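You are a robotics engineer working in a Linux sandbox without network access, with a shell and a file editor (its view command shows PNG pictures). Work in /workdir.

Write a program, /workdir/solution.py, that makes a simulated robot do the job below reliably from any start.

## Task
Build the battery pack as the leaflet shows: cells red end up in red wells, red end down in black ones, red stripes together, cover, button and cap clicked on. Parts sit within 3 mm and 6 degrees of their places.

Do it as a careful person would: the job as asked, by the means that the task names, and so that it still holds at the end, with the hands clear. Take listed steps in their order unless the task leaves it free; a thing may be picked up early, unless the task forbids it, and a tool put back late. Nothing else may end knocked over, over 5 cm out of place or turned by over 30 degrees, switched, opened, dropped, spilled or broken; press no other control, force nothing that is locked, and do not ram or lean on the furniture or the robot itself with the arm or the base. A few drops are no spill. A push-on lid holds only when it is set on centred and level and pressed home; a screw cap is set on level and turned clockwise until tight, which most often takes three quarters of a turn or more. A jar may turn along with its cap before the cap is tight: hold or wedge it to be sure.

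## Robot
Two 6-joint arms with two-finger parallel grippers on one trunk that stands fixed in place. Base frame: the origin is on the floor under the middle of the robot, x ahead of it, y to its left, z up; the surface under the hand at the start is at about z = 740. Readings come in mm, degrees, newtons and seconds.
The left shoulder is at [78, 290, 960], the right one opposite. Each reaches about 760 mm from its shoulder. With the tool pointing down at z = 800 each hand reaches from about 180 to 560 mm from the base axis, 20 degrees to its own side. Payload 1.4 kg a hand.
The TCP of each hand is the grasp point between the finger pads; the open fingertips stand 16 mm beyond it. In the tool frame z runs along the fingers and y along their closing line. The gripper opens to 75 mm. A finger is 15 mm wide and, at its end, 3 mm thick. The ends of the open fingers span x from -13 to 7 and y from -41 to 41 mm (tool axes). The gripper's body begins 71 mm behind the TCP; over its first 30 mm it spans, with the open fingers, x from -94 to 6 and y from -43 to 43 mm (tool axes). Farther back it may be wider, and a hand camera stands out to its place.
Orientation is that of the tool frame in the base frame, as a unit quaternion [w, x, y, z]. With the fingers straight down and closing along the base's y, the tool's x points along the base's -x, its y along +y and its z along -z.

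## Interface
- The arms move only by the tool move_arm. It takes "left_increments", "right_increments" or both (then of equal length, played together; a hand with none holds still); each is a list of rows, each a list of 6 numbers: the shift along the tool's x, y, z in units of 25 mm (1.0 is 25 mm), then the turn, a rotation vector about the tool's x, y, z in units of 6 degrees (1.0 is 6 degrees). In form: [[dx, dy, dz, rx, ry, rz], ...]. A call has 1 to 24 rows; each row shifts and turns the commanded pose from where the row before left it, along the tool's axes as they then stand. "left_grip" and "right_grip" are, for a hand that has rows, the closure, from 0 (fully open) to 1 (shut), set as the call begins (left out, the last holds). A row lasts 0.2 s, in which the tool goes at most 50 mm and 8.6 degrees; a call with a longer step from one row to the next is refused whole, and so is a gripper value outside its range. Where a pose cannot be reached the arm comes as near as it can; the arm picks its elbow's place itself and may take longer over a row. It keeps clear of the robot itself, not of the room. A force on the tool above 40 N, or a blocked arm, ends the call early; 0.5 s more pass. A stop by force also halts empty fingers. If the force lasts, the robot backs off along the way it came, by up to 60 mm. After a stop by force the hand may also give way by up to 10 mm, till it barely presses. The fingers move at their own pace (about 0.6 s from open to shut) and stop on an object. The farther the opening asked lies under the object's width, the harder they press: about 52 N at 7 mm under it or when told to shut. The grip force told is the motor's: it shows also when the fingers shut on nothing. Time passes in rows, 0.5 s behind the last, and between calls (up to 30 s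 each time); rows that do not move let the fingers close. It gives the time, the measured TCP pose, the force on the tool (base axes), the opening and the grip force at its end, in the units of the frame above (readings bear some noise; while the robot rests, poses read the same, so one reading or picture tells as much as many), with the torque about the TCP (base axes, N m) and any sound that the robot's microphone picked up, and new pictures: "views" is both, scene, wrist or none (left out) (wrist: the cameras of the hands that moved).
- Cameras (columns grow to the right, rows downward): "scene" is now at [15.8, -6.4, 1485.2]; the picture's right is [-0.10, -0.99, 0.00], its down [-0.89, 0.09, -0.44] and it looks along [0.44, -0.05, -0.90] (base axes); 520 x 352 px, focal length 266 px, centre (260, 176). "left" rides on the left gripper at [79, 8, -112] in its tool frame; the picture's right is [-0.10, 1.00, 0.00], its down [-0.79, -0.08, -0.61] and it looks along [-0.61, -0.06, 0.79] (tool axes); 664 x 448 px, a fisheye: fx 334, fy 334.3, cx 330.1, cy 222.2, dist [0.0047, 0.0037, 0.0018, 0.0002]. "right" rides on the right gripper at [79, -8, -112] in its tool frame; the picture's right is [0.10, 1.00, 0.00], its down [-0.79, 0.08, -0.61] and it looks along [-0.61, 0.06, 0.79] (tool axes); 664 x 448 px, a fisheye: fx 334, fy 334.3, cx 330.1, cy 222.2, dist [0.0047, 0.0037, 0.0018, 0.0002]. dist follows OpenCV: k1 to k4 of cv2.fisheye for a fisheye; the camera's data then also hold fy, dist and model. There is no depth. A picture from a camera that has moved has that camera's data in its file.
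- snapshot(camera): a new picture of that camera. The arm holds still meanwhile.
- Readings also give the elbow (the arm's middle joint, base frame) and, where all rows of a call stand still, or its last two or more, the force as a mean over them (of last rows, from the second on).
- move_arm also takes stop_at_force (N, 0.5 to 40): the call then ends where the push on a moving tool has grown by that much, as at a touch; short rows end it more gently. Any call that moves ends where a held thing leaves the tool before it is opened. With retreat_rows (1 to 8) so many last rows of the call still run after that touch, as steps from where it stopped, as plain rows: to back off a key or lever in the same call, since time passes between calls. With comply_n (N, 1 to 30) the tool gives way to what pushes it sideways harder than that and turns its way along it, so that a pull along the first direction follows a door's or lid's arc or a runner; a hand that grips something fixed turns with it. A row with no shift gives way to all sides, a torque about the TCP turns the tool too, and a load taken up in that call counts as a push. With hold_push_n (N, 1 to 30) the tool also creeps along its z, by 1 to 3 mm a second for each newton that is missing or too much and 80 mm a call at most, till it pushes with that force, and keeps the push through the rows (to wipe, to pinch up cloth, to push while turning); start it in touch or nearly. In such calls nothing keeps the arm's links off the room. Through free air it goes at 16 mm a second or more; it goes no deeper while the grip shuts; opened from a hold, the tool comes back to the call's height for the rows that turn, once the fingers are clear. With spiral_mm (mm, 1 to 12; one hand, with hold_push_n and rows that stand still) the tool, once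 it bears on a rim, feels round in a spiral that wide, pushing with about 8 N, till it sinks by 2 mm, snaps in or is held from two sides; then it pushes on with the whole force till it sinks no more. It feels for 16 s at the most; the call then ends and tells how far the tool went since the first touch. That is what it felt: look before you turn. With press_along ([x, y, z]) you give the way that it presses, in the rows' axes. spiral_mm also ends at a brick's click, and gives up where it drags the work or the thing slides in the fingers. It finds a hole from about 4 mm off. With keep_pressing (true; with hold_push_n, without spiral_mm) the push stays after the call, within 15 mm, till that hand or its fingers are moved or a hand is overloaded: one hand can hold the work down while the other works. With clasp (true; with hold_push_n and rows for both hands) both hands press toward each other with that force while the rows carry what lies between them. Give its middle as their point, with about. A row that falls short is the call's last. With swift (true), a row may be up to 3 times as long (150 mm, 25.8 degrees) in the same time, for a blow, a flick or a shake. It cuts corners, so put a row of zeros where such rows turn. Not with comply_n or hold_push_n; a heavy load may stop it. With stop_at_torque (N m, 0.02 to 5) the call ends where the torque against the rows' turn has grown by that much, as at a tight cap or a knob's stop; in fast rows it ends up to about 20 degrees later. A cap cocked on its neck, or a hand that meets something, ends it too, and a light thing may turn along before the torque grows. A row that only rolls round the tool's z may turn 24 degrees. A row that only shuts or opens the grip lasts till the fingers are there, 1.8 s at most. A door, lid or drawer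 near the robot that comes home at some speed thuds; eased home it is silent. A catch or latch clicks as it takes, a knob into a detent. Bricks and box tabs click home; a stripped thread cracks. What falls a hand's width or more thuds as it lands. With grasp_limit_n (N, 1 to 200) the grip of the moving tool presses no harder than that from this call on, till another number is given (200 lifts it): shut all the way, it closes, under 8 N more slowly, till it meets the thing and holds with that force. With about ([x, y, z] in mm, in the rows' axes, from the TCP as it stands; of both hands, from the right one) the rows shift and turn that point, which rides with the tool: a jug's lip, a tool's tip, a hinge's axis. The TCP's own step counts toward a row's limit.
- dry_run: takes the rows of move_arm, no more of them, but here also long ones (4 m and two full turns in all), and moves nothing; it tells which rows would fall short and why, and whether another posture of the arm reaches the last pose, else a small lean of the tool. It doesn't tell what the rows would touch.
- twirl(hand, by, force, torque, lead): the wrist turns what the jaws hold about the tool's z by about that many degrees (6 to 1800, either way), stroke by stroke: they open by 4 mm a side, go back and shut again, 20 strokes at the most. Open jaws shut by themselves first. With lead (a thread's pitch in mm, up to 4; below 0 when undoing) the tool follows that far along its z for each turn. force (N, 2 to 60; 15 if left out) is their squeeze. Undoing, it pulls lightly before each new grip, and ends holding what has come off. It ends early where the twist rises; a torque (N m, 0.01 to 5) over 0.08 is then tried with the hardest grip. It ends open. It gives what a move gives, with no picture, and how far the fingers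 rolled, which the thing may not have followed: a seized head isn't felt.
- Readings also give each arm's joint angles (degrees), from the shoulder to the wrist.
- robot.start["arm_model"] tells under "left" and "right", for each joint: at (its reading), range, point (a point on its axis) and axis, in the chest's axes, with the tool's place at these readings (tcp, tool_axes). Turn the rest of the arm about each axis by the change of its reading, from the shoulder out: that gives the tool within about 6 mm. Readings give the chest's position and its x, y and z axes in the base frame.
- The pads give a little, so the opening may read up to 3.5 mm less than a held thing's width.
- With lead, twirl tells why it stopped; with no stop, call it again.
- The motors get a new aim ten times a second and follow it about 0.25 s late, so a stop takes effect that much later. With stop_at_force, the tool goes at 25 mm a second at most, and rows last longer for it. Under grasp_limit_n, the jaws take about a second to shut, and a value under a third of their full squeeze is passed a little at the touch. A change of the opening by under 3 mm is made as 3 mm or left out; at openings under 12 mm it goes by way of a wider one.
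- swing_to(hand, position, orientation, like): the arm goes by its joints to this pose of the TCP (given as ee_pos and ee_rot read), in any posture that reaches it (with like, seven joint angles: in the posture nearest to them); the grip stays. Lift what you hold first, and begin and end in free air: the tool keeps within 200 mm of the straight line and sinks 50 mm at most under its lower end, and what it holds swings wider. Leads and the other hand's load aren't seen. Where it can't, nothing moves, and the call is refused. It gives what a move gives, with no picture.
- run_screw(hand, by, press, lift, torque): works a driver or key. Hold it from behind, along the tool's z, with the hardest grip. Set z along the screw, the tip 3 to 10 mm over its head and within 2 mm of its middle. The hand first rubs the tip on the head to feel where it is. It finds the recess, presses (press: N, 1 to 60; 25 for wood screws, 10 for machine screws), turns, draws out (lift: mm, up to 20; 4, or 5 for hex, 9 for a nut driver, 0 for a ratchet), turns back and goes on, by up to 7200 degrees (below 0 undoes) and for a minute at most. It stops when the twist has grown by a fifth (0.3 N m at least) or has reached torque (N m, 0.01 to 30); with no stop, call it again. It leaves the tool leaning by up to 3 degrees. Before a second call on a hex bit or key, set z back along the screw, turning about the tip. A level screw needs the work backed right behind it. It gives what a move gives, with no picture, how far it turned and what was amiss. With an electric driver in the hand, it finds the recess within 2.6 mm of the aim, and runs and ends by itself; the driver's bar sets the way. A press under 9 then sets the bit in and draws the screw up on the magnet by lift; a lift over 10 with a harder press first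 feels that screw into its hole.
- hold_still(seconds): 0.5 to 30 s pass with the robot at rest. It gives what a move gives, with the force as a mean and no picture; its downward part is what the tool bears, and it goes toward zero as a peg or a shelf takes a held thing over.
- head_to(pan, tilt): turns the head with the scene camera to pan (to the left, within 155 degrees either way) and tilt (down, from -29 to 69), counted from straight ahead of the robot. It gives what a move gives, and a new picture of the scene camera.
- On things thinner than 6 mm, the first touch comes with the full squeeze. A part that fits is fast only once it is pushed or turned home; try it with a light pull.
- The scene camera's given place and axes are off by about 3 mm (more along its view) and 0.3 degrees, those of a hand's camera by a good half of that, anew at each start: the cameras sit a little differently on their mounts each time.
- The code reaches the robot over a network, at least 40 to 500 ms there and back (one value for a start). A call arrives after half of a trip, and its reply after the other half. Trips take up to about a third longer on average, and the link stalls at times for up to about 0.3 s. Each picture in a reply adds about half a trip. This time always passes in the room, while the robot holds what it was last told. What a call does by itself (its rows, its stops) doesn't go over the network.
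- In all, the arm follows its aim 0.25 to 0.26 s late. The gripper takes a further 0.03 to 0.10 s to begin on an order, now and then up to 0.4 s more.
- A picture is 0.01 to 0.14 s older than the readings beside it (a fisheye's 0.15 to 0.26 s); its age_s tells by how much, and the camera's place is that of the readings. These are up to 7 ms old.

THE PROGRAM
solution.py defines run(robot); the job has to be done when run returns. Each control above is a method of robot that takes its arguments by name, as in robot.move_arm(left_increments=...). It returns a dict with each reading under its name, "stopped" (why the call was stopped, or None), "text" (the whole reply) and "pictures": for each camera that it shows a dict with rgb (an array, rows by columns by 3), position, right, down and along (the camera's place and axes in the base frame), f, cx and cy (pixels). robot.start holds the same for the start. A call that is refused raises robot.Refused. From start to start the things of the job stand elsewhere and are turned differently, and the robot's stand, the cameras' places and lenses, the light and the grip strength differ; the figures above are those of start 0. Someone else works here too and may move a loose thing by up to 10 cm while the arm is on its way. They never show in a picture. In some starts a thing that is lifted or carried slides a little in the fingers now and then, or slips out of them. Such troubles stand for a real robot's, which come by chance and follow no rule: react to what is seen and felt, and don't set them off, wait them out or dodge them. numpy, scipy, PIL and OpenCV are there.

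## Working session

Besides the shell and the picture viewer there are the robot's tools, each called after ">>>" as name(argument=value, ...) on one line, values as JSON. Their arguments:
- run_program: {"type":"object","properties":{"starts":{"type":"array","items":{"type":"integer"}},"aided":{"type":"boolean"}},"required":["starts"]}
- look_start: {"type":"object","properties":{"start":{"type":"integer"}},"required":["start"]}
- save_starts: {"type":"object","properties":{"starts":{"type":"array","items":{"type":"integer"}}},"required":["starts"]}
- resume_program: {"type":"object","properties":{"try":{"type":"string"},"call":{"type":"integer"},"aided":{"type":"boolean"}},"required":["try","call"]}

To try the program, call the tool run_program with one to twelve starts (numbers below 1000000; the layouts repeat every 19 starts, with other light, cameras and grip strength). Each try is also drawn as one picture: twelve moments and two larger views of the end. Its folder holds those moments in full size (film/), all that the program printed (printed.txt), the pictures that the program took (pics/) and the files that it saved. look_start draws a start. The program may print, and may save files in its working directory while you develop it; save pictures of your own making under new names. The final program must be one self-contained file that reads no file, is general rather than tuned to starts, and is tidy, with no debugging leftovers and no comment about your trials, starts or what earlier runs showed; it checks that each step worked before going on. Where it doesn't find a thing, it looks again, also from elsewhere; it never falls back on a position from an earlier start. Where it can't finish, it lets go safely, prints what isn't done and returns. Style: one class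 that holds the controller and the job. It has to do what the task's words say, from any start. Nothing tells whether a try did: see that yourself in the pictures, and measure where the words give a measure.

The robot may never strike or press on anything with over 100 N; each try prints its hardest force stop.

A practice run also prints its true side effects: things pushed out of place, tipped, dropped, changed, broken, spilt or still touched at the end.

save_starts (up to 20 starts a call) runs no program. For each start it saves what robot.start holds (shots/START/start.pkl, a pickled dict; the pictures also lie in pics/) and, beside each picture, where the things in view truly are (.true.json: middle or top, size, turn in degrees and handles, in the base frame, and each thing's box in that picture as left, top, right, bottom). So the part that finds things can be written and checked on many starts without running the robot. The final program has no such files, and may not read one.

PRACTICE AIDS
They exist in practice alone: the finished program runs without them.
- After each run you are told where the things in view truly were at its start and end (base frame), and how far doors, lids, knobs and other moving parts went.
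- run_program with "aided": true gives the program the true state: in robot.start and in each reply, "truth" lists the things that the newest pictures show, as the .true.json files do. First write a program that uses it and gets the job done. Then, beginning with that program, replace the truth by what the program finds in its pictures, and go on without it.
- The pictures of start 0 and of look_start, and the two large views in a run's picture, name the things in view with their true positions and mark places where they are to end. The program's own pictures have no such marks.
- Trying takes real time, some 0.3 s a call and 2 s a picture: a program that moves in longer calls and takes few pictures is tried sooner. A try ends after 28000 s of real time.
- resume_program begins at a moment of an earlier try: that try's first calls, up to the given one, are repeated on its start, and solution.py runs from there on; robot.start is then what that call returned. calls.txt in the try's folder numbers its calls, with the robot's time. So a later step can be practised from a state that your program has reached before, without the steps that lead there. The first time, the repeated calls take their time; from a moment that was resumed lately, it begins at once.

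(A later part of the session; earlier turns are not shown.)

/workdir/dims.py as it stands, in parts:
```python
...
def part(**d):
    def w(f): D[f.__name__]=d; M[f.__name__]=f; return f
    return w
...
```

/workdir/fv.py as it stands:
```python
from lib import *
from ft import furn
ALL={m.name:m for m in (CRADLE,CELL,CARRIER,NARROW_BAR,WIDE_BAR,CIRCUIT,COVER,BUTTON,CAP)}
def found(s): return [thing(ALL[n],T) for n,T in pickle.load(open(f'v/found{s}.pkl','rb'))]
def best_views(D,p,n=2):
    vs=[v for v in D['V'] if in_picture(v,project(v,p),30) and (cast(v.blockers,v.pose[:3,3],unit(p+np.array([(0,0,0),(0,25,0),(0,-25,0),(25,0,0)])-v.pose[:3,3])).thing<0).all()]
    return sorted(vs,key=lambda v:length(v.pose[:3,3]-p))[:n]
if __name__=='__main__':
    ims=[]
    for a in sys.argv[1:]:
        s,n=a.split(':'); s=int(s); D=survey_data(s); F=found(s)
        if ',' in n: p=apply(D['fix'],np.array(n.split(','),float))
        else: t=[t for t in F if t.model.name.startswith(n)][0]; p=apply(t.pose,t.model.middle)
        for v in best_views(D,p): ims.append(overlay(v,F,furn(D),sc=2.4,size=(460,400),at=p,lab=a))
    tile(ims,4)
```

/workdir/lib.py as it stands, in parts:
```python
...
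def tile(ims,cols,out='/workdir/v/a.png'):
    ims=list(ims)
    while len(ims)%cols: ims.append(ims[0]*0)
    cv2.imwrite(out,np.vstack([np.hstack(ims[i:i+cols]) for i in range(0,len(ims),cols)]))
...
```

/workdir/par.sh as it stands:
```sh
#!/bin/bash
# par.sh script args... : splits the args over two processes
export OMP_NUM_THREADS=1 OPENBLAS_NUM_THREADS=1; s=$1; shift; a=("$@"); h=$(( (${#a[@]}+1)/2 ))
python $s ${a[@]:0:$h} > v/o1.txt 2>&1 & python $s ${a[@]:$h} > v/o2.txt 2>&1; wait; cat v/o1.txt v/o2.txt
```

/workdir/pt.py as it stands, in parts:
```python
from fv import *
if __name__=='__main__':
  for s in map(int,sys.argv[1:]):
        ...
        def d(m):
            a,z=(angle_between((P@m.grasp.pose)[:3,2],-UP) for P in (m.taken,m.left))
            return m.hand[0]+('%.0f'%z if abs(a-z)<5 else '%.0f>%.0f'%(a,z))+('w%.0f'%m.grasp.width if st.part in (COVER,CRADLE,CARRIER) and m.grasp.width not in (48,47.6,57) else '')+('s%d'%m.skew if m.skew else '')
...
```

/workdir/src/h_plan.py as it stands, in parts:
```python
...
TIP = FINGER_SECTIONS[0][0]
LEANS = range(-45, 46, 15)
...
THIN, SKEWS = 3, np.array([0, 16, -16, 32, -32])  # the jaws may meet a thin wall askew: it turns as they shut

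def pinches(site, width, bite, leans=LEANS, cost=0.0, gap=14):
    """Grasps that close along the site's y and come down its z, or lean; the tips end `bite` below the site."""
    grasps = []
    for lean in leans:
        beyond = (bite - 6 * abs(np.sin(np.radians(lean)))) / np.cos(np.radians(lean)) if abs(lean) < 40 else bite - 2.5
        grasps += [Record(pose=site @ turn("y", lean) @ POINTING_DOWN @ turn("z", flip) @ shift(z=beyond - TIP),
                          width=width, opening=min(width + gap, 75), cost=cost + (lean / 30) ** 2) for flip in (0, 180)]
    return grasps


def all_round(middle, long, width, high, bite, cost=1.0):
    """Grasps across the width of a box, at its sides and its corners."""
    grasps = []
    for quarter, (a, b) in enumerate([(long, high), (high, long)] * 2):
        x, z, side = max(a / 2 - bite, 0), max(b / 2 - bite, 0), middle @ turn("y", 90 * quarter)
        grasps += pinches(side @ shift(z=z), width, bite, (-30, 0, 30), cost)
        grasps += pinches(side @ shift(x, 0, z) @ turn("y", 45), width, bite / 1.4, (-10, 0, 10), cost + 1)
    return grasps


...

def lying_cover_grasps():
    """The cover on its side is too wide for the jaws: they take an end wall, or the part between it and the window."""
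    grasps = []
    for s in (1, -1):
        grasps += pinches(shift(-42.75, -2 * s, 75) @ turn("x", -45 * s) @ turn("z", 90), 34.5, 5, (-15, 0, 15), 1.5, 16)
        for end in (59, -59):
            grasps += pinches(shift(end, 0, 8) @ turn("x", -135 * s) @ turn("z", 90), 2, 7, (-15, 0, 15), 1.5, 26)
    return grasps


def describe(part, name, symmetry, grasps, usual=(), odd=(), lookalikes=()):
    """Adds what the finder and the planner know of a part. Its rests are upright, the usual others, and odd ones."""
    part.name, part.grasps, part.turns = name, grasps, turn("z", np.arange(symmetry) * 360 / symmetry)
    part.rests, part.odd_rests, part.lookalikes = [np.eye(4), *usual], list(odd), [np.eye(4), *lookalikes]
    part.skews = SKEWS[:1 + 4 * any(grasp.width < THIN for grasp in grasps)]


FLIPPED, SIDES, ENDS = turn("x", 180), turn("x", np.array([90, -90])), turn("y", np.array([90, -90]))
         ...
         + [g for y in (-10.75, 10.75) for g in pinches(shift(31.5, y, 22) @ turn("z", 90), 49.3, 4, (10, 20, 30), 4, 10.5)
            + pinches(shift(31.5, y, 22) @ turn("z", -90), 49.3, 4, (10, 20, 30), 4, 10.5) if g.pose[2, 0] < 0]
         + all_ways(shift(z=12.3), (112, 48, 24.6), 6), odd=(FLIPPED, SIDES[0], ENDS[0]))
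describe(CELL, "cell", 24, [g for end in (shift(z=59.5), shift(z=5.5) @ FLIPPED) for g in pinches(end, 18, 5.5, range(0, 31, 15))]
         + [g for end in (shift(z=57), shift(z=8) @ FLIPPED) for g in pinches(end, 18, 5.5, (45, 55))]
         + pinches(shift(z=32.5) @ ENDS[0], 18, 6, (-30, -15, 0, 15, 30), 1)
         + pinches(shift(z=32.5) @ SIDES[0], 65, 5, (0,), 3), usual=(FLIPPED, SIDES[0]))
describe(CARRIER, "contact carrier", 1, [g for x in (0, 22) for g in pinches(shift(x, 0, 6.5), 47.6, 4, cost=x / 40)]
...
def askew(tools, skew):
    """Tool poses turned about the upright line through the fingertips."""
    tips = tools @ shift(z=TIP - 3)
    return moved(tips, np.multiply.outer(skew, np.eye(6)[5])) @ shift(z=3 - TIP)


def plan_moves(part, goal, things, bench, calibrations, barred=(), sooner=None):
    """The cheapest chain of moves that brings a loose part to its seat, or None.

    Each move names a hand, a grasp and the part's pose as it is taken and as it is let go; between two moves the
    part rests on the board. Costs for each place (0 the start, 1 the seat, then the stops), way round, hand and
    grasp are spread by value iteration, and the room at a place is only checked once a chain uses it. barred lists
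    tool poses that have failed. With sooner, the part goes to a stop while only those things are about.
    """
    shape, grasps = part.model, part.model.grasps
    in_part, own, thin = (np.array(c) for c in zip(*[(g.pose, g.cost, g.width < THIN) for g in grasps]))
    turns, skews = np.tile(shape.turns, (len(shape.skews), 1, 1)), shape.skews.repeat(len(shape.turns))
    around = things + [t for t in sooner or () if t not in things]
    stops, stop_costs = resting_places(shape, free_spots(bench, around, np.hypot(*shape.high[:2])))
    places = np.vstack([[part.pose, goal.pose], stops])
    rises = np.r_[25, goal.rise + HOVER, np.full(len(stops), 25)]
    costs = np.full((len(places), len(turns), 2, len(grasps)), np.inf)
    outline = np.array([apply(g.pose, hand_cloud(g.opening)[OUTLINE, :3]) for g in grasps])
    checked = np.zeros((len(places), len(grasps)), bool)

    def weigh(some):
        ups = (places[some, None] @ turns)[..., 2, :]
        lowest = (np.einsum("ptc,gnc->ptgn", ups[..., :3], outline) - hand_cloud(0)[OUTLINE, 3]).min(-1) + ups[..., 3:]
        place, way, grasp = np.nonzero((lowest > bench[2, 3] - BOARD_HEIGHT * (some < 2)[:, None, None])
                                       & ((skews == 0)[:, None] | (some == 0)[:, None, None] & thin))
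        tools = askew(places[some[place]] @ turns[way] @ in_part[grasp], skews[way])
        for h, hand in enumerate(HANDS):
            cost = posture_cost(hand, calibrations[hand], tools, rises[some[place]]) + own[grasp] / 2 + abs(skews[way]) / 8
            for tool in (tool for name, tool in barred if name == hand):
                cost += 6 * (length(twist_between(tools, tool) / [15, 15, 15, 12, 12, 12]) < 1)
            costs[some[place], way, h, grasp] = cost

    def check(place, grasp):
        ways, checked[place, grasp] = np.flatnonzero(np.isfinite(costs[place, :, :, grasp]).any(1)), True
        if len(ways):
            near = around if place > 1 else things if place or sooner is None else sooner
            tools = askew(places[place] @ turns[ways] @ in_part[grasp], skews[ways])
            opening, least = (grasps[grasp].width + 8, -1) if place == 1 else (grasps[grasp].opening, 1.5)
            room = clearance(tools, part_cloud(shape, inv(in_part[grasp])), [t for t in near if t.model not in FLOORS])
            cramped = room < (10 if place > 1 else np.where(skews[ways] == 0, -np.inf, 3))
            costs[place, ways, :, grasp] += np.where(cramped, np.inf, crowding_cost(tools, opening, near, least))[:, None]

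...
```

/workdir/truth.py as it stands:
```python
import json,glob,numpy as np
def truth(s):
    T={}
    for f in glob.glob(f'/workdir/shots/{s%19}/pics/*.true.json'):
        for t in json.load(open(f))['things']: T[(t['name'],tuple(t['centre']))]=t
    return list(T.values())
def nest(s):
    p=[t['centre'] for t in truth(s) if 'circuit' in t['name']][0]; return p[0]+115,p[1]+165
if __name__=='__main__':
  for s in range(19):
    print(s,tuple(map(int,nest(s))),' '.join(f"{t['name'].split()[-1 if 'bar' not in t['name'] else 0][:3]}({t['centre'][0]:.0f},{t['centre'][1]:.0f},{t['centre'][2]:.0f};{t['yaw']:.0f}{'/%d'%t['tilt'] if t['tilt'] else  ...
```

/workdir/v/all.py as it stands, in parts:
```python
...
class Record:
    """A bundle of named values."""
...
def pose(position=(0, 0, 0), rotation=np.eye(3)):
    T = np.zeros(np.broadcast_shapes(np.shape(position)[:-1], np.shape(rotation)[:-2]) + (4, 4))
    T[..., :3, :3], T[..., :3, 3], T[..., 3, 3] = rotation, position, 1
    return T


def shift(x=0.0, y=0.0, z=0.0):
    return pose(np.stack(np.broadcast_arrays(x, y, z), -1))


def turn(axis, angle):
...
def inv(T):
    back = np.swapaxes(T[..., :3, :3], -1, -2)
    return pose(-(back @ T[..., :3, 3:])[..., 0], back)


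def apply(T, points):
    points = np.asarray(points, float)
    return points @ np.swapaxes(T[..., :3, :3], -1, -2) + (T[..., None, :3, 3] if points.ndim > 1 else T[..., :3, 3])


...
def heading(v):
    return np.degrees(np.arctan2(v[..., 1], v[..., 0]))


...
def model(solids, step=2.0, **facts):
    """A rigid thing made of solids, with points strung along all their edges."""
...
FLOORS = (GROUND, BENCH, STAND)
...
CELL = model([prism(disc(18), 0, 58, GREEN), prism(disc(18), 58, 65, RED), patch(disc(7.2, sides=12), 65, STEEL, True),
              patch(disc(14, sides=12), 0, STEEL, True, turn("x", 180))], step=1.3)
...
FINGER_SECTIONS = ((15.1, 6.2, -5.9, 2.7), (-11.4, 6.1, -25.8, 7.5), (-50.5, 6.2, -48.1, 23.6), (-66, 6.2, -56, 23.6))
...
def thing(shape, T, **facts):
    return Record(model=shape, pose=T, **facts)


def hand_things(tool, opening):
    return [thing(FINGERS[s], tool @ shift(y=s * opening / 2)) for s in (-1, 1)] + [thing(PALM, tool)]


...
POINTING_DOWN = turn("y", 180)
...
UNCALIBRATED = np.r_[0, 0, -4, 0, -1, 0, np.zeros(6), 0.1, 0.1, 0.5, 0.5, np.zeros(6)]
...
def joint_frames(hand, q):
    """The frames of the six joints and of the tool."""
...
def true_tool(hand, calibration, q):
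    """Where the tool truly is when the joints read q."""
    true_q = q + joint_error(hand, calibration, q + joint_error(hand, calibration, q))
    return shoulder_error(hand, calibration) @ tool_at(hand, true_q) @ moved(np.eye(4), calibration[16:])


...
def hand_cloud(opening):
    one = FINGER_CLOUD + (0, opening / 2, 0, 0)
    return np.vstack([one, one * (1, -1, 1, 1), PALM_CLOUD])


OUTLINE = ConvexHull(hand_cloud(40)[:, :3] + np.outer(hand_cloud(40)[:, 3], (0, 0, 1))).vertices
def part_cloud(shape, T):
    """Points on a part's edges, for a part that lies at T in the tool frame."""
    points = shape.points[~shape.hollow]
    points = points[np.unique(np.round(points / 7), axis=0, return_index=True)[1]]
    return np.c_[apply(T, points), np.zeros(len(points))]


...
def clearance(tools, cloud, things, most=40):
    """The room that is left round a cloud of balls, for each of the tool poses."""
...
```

```bash
cd /workdir
python - <<'E'
s=open('src/h_plan.py').read()
a=s.index('def pinches'); b=s.index('def all_round')
s=s[:a]+'''def grip(T, width, cost, gap):
    """A grasp. Its tool poses in the frame of the resting part: with the jaws open, and shut; then in the lifted part."""
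    return Record(open=T, shut=T, held=T, width=width, opening=min(width + gap, 75), cost=cost)


def pinches(site, width, bite, leans=LEANS, cost=0.0, gap=14):
    """Grasps that close along the site's y and come down its z, or lean; the tips end `bite` below the site."""
    grasps = []
    for lean in leans:
        beyond = (bite - 6 * abs(np.sin(np.radians(lean)))) / np.cos(np.radians(lean)) if abs(lean) < 40 else bite - 2.5
        grasps += [grip(site @ turn("y", lean) @ POINTING_DOWN @ turn("z", flip) @ shift(z=beyond - TIP),
                        width, cost + (lean / 30) ** 2, gap) for flip in (0, 180)]
    return grasps


'''+s[b:]
a=s.index('def lying_cover_grasps'); b=s.index('def describe')
s=s[:a]+'''def rocking_pinches(rim, width, bite, leans, heel, cost):
    """Pinches of a level wall at its rim by a hand that slants down to it. As the jaws shut, the part rocks up on its heel."""
    grasps = []
    for slant in (15, 30):
        span = (width + bite * np.sin(np.radians(slant))) / np.cos(np.radians(slant))
        for grasp in pinches(rim @ shift(z=-bite / 2), width, bite / 2, leans, cost + slant / 30, span - width + 11):
            local = inv(rim) @ grasp.held @ shift(4.5)
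            grasp.open = rim @ shift(y=-width / 2) @ turn("x", -slant) @ shift(y=span / 2) @ local
            grasp.held = rim @ local @ shift(z=0.1 * slant)
            grasp.shut = rim @ pose(heel) @ turn("x", -slant) @ inv(rim @ pose(heel)) @ grasp.held
            grasps.append(grasp)
    return grasps


def lying_cover_grasps():
    """On its side the cover is too wide for the jaws. They take a wall at the open end, or what lies beside the window."""
    grasps = []
    for side in (np.eye(4), turn("z", 180)):
        ends = [(x, 2, 26, 1, *spot) for x in (59, -59) for spot in ((20, -14, 11.7), (30, -5, 15), (45, 5, 18))]
        ends += [(-42.75 * side[0, 0], 34.5, 16, -1, *spot) for spot in ((25, -7, 75.5), (35, -5, 70.5), (45, 0, 68))]
        for x, width, gap, inward, lean, y, z in ends:
            corner = side @ shift(x, y, z) @ turn("x", 90 - inward * lean) @ turn("z", 90 * inward)
            grasps.append(grip(corner @ shift(-FINGER_SECTIONS[0][1], 0, -TIP), width, 1.5, gap))
        grasps += rocking_pinches(side @ shift(-11 * side[0, 0], 21.5, 81), 14, 8, (-15, 0, 15), (0, -50, -81), 1)
        grasps += rocking_pinches(side @ shift(0, 27.5, 0) @ turn("y", 180), 2, 14, (-30, 0, 30), (0, -56, -81), 2)
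    return grasps


'''+s[b:]
s=s.replace("if g.pose[2, 0] < 0]","if g.open[2, 0] < 0]")
s=s.replace("for g in pinches(end, 18, 5.5, (45, 55))]","for g in pinches(end, 18, 4.5, (45, 55))]")
s=s.replace("pinches(shift(z=32.5) @ ENDS[0], 18, 6, (-30, -15, 0, 15, 30), 1)","pinches(shift(z=32.5) @ ENDS[0], 18, 4.5, (-30, -15, 0, 15, 30), 1)")
s=s.replace("pinches(shift(z=32.5) @ SIDES[0], 65, 5, (0,), 3)","pinches(shift(z=32.5) @ SIDES[0], 65, 4.5, (0,), 3)")
s=s.replace("in_part, own, thin = (np.array(c) for c in zip(*[(g.pose, g.cost, g.width < THIN) for g in grasps]))",
"in_part, own, thin = (np.array(c) for c in zip(*[((g.open, g.held), g.cost, g.width < THIN and g.open is g.held) for g in grasps]))")
s=s.replace("apply(g.pose, hand_cloud","apply(g.open, hand_cloud")
s=s.replace("tools = askew(places[some[place]] @ turns[way] @ in_part[grasp], skews[way])","tools = askew(places[some[place]] @ turns[way] @ in_part[grasp, (some[place] == 1) * 1], skews[way])")
s=s.replace("tools = askew(places[place] @ turns[ways] @ in_part[grasp], skews[ways])","tools = askew(places[place] @ turns[ways] @ in_part[grasp, int(place == 1)], skews[ways])")
s=s.replace("part_cloud(shape, inv(in_part[grasp]))","part_cloud(shape, inv(in_part[grasp, 0]))")
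s=s.replace("""    places = np.vstack([[part.pose, goal.pose], stops])""","""    start = part.pose @ turn("z", (shape is CELL) * heading(part.pose[2]))
    places = np.vstack([[start, goal.pose], stops])""")
open('src/h_plan.py','w').write(s)
s=open('pd.py').read().replace('g.pose','g.open'); open('pd.py','w').write(s)
s=open('pt.py').read().replace('P@m.grasp.pose','P@m.grasp.open'); open('pt.py','w').write(s)
E
cat > gv.py <<'E'
# draws grasps of a shape: finger outlines over the part, seen along an axis
from lib import *
def draw(shape,T,op,ax,sc=2.2,lab=''):
    im=np.full((330,330,3),255,'u1'); i,j=ax
    def px(P): return np.round(np.c_[165+(P[:,i]-shape.middle[i])*sc*.8,165-(P[:,j]-shape.middle[j])*sc*.8]).astype(int)
    for t,c in [(thing(shape,np.eye(4)),(0,0,0))]+[(h,(0,0,255)) for h in hand_things(T,op)[:2]]:
        for so in t.model.solids:
            for p in (so,*so.holes):
                if not p.painted:
                    for a,b in zip(px(apply(t.pose,p.starts)),px(apply(t.pose,p.ends))): cv2.line(im,tuple(a),tuple(b),c)
    cv2.putText(im,lab,(3,14),0,.45,(255,0,0)); return im
if __name__=='__main__':
    shape=globals()[sys.argv[1]]; ims=[]
    for a in sys.argv[2:]:
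        k,which,ax=a.split(','); g=shape.grasps[int(k)]
        ims.append(draw(shape,getattr(g,which),g.opening if which=='open' else g.width,['xyz'.index(c) for c in ax],lab=a))
    tile(ims,6)
E
python gv.py COVER 90,open,zy 91,open,zy 92,open,zy 96,open,zy 97,open,zy 98,open,zy 96,open,xz 101,open,zy 107,open,zy 107,held,zy 107,held,xz 105,held,xz 106,held,xz 113,open,zy 119,open,zy 119,held,zy 119,shut,zy 107,shut,zy;  ./par.sh pt.py $(seq 0 18) | sed 's/ cra:.* con:/ con:/'
```

```text
0 4s max 0.7 con:r0w5 nar:r0 wid:r15(8) wid:r0(8) cir:r0 cov:r0 but:r0 cap:r0
1 3s max 0.6 con:r0w5 nar:r15 wid:r15 wid:r15(7) cir:l15 cov:r25>65w34+r15(13) but:r15 cap:r15
2 5s max 0.9 con:l30w5+l15(17) nar:r15+l15(17) wid:r30+l15(18) wid:r0+l30(17) cir:l15 cov:r60w2+l60>30(21) but:r35(7) cap:r45(8)
3 4s max 0.9 con:r0w5(7) nar:r15(9) wid:r15(7) wid:r15 cir:l15 cov:r70>21w14+r15(12) but:r45(10) cap:r15
4 4s max 0.5 con:r0 nar:r0s-16(10) wid:r15(7) wid:r0(7) cir:r0 cov:r0 but:r30(9) cap:r0
5 4s max 0.7 con:r0w5(10) nar:r0+l0(17) wid:l30(8) wid:r30(9) cir:l15 cov:r25>65w34+l0(14) but:r35(7) cap:r30
6 4s max 0.8 con:r30w5(7) nar:r0s-16+l0(19) wid:r15s16+l15(21) wid:r43>30(9) cir:l15 cov:r45w34+l15(11) but:l30 cap:l30
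7 2s max 0.3 con:r0w5(9) nar:r30s32(14) wid:r15(8) wid:r30(12) cir:l15 cov:r15 but:r15 cap:r15
8 4s max 0.8 con:r11>0w5 nar:r15(7) wid:r15(8) wid:r15 cir:l0 cov:l58>33w14+l0(13) but:r15 cap:r15
9 2s max 0.5 con:r30 nar:r30s-32(14) wid:r15(9) wid:r30(9) cir:r30 cov:r35>55w34+r30(16) but:r30 cap:r30
10 5s max 1.1 con:r15(8) nar:r30s-16(11) wid:r16>45+r15(18) wid:r15(7) cir:l0 cov:r15 but:l15 cap:r30
11 3s max 0.8 con:r15 nar:r15(7) wid:r30(9) wid:r22>15(7) cir:r15 cov:r21>65w34+r15(14) but:r15 cap:r15
12 3s max 0.3 con:l0w5 nar:r30(8) wid:r30(8) wid:r15 cir:l0 cov:r15 but:r15 cap:r19>30
13 4s max 1.0 con:r15 nar:l15(8) wid:r15(7) wid:r30(8) cir:l15 cov:r60w2+l60>30(21) but:r15 cap:r15
14 4s max 1.1 con:l30w5 nar:l30(9) wid:l30(8) wid:r15+l15(17) cir:l15 cov:r60w2+l45(21) but:r15+l15(14) cap:l15
15 4s max 0.8 con:l0w5(7) nar:r30(9) wid:r30s32(12) wid:r30(10) cir:l0 cov:l76>21w14+l15(12) but:r30 cap:r30
16 4s max 0.9 con:l15 nar:l0(7) wid:r0+l0(16) wid:r45>30(9) cir:l0 cov:r55>33w14+l0(13) but:l15 cap:l30
17 3s max 0.9 con:r15 nar:r15(7) wid:r15(7) wid:r0(7) cir:r15 cov:r69>21w14+r15(12) but:r15 cap:r15
18 4s max 0.9 con:l15 nar:l15(7) wid:l30(8) wid:r30(9) cir:l0 cov:l61>33w14+l0(13) but:r30 cap:r15+l15(10)
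```

View /workdir/v/a.png

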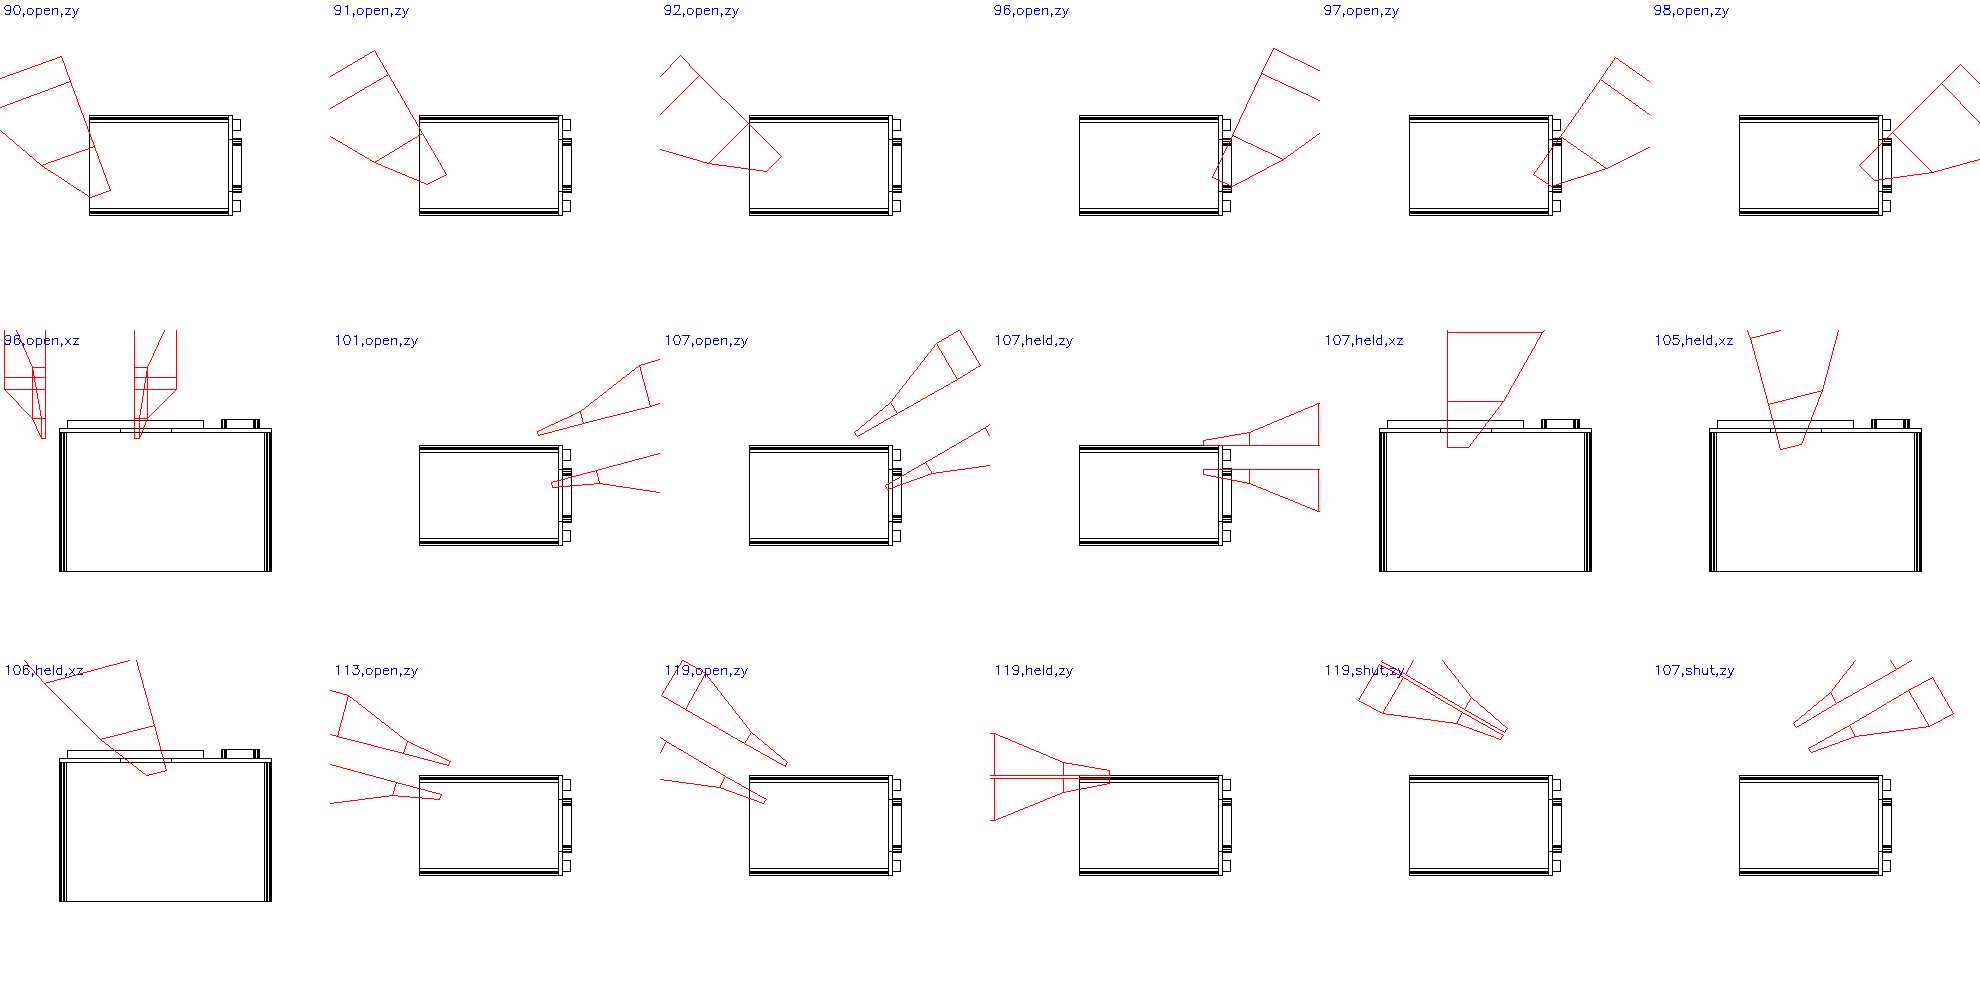

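```bash
cd /workdir; python - <<'E'
s=open('src/h_plan.py').read()
s=s.replace('''    """A grasp. Its tool poses in the frame of the resting part: with the jaws open, and shut; then in the lifted part."""
    return Record(open=T, shut=T, held=T, width=width, opening=min(width + gap, 75), cost=cost)
''','''    """A grasp; held is the tool's pose in the part. A part that rests with `up` on top is met at another pose, and rocks."""
    return Record(held=T, met=T, rocked=T, up=np.zeros(3), width=width, opening=min(width + gap, 75), cost=cost)
''')
s=s.replace('''            local = inv(rim) @ grasp.held @ shift(4.5)
            grasp.open = rim @ shift(y=-width / 2) @ turn("x", -slant) @ shift(y=span / 2) @ local
            grasp.held = rim @ local @ shift(z=0.1 * slant)
            grasp.shut = rim @ pose(heel) @ turn("x", -slant) @ inv(rim @ pose(heel)) @ grasp.held
            grasps.append(grasp)
''','''            local, grasp.up = inv(rim) @ grasp.held @ shift(3.5), rim[:3, 1]
            grasp.met = rim @ shift(y=-width / 2) @ turn("x", -slant) @ shift(y=span / 2) @ local
            grasp.held = rim @ local @ shift(z=0.1 * slant)
            grasp.rocked = rim @ pose(heel) @ turn("x", -slant) @ inv(rim @ pose(heel)) @ grasp.held
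            grasps += [grasp] * int(local[2, 0] < 0.01)
''')
s=s.replace("14, 8, (-15, 0, 15), (0, -50, -81), 1)","14, 8, (-30, -15, 0, 15, 30), (0, -50, -81), 1)")
s=s.replace("2, 14, (-30, 0, 30), (0, -56, -81), 2)","2, 14, (-40, -20, 0, 20, 40), (0, -56, -81), 2)")
s=s.replace("if g.open[2, 0] < 0]","if g.held[2, 0] < 0]")
s=s.replace("""    in_part, own, thin = (np.array(c) for c in zip(*[((g.open, g.held), g.cost, g.width < THIN and g.open is g.held) for g in grasps]))
""","""    held, met, up, own = (np.array([getattr(g, name) for g in grasps]) for name in ("held", "met", "up", "cost"))
    thin = np.array([g.width < THIN and g.met is g.held for g in grasps])
""")
s=s.replace("""    outline = np.array([apply(g.open, hand_cloud(g.opening)[OUTLINE, :3]) for g in grasps])
""","""    outline = np.array([[apply(T, hand_cloud(g.opening)[OUTLINE, :3]) for g, T in zip(grasps, some)] for some in (held, met)])
""")
s=s.replace('''    def weigh(some):
        ups = (places[some, None] @ turns)[..., 2, :]
        lowest = (np.einsum("ptc,gnc->ptgn", ups[..., :3], outline) - hand_cloud(0)[OUTLINE, 3]).min(-1) + ups[..., 3:]
''','''    def tools_at(place, way, grasp):
        rests = places[place] @ turns[way]
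        rocks = (rests[:, 2, :3] * up[grasp]).sum(-1) > 0.7
        return askew(rests @ np.where(rocks[:, None, None], met[grasp], held[grasp]), skews[way])

    def weigh(some):
        ups = (places[some, None] @ turns)[..., 2, :]
        lowest = (np.einsum("ptc,kgnc->kptgn", ups[..., :3], outline) - hand_cloud(0)[OUTLINE, 3]).min(-1).max(0) + ups[..., 3:]
''')
s=s.replace("tools = askew(places[some[place]] @ turns[way] @ in_part[grasp, (some[place] == 1) * 1], skews[way])","tools = tools_at(some[place], way, grasp)")
s=s.replace("tools = askew(places[place] @ turns[ways] @ in_part[grasp, int(place == 1)], skews[ways])","tools = tools_at(place, ways, grasp)")
s=s.replace("room = clearance(tools, part_cloud(shape, inv(in_part[grasp, 0])), [t for t in near if t.model not in FLOORS])",
"room = clearance(tools, part_cloud(shape, inv(held[grasp])), [t for t in near if t.model not in FLOORS])")
s=s.replace('''            cramped = room < (10''','''            if place > 1:
                room = clearance(places[place], part_cloud(shape, np.eye(4)), [t for t in near if t.model not in FLOORS])
            cramped = room < (10''')
s=s.replace('''            room = clearance(tools, part_cloud(shape, inv(held[grasp])), [t for t in near if t.model not in FLOORS])
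            if place > 1:
                room = clearance(places[place], part_cloud(shape, np.eye(4)), [t for t in near if t.model not in FLOORS])
''','''            poses = tools @ inv(held[grasp]) if place == 0 else places[place]
            room = clearance(poses, part_cloud(shape, np.eye(4)), [t for t in near if t.model not in FLOORS])
''')
s=s.replace('''def plan_moves(''','''def stages(grasp, rest, skew=0):
    """The tool's poses at a resting part, with the jaws open and with them shut."""
    rocks = rest[2, :3] @ grasp.up > 0.7
    return askew(rest @ np.array([grasp.met, grasp.rocked] if rocks else [grasp.held] * 2), skew)


def plan_moves(''')
open('src/h_plan.py','w').write(s)
s=open('pd.py').read().replace('askew(part.pose@tn@g.open,sk)','stages(g,part.pose@tn,sk)[0]').replace('g.open)','g.held)'); open('pd.py','w').write(s)
s=open('pt.py').read().replace('(P@m.grasp.open)','stages(m.grasp,P)[0]'); open('pt.py','w').write(s)
E
./par.sh pt.py $(seq 0 18) | sed 's/ cra:.* \([^ ]*\) con:/ \1 con:/'
```

```text
0 4s max 0.6 l15 con:r0w5 nar:r0 wid:r15(8) wid:r0(8) cir:r0 cov:r0 but:r0 cap:r0
1 3s max 0.9 l15 con:r0w5 nar:r15 wid:r15 wid:r15(7) cir:l15 cov:r25>65w34+r15(13) but:r15 cap:r15
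2 5s max 0.9 l15 con:l30w5+l15(17) nar:r15+l15(17) wid:r30+l15(18) wid:r0+l30(17) cir:l15 cov:r73>50w2+l60>30(22) but:r35(7) cap:r45(8)
3 4s max 1.1 l15 con:r0w5(7) nar:r15(9) wid:r15(7) wid:r15 cir:l15 cov:r70>15w14+r15(12) but:r45(10) cap:r15
4 3s max 0.5 l15 con:r0 nar:r0s-16(10) wid:r15(7) wid:r0(7) cir:r0 cov:r0 but:r30(9) cap:r0
5 4s max 0.8 l15 con:r0w5(10) nar:r0+l0(17) wid:l30(8) wid:r30(9) cir:l15 cov:r25>65w34+l0(14) but:r35(7) cap:r30
6 5s max 1.1 l15 con:r30w5(7) nar:r0s-16+l0(19) wid:r15s16+l15(21) wid:r43>30(9) cir:l15 cov:r45w34+l15(11) but:l30 cap:l30
7 2s max 0.3 l37>55(9) con:r0w5(9) nar:r30s32(14) wid:r15(8) wid:r30(12) cir:l15 cov:r15 but:r15 cap:r15
8 4s max 1.0 l15 con:r11>0w5 nar:r15(7) wid:r15(8) wid:r15 cir:l0 cov:l60>30w14+r15(14) but:r15 cap:r15
9 3s max 0.8 l45 con:r30 nar:r30s-32(14) wid:r15(9) wid:r30(9) cir:r30 cov:r35>55w34+r30(16) but:r30 cap:r30
10 4s max 1.0 l15 con:r15(8) nar:r30s-16(11) wid:r16>45+r15(18) wid:r15(7) cir:l0 cov:r15 but:l15 cap:r30
11 3s max 1.0 r35>55 con:r15 nar:r15(7) wid:r30(9) wid:r22>15(7) cir:r15 cov:r21>65w34+r15(14) but:r15 cap:r15
12 3s max 0.3 l15 con:l0w5 nar:r30(8) wid:r30(8) wid:r15 cir:l0 cov:r15 but:r15 cap:r19>30
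13 4s max 1.2 l15 con:r15 nar:l15(8) wid:r15(7) wid:r30(8) cir:l15 cov:r68>50w2+l45(23) but:r15 cap:r15
14 4s max 1.1 l30 con:l30w5 nar:l30(9) wid:l30(8) wid:r15+l15(17) cir:l15 cov:r68>50w2+l60>30(22) but:r15+l15(14) cap:l15
15 5s max 1.3 l15 con:l0w5(7) nar:r30(9) wid:r30s32(12) wid:r30(10) cir:l0 cov:l76>15w14+l15(12) but:r30 cap:r30
16 5s max 1.1 l15 con:l15 nar:l0(7) wid:r0+l0(16) wid:r45>30(9) cir:l0 cov:r55>15w14+l0(12) but:l15 cap:l30
17 4s max 1.5 l30 con:r15 nar:r15(7) wid:r15(7) wid:r0(7) cir:r15 cov:r69>15w14+r15(12) but:r15 cap:r15
18 4s max 1.0 l15+r35>55(22) con:l15 nar:l15(7) wid:l30(8) wid:r30(9) cir:l0 cov:l61>15w14+l0(13) but:r30 cap:r15+l15(10)
```

```bash
cd /workdir
python - <<'E'
from lib import *
for P in ([-35.0, 0, 105, 75, 90, -20],[-25,-22,122,78,90,-25],[-30,-30,125,80,90,-30]):
    T=true_tool('right',UNCALIBRATED,np.array(P,float)); c=hand_cloud(75); p=apply(T,c[:,:3])
    print(T[:3,3],(p-c[:,3:]).min(0),(p+c[:,3:]).max(0),[F[:3,3].round() for F in joint_frames('right',np.array(P,float))[2:4]])
E
df -h /workdir | tail -1; du -sh runs; ls runs/009_start0 runs/009_start0/pics | head -40; head -5 runs/009_start0/calls.txt
```

```text
[ 238.7 -443.7  974.1] [ 121.1 -527.3  957.6] [ 350.3 -381.1 1274.1] [array([  76., -311., 1224.]), array([ 283., -456., 1219.])]
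[ 178.2 -375.8  975.9] [  55.6 -443.6  959.2] [ 283.3 -303.6 1277.4] [array([ -12., -267., 1205.]), array([ 217., -373., 1221.])]
[ 151.1 -378.2  980.1] [  23.3 -439.5  962.1] [ 245.7 -299.4 1282.8] [array([ -37., -244., 1189.]), array([ 179., -369., 1227.])]
/dev/vda        252G  2.5G   79G   3% /
744M	runs
runs/009_start0:
calls.txt
film
film.png
log.txt
pics
printed.txt
solution.py
survey.pkl

runs/009_start0/pics:
000_left.json
000_left.png
000_right.json
000_right.png
000_scene.json
000_scene.png
002_scene.json
002_scene.png
003_left.json
003_left.png
005_left.json
005_left.png
006_left.json
006_left.png
008_left.json
008_left.png
009_left.json
009_left.png
011_left.json
011_left.png
012_left.json
012_left.png
015_right.json
015_right.png
017_right.json
017_right.png
019_right.json
019_right.png
020_right.json
1 2.4 s move_arm
2 3.7 s head_to
3 8.9 s move_arm
4 11.9 s move_arm
5 14.8 s move_arm
```

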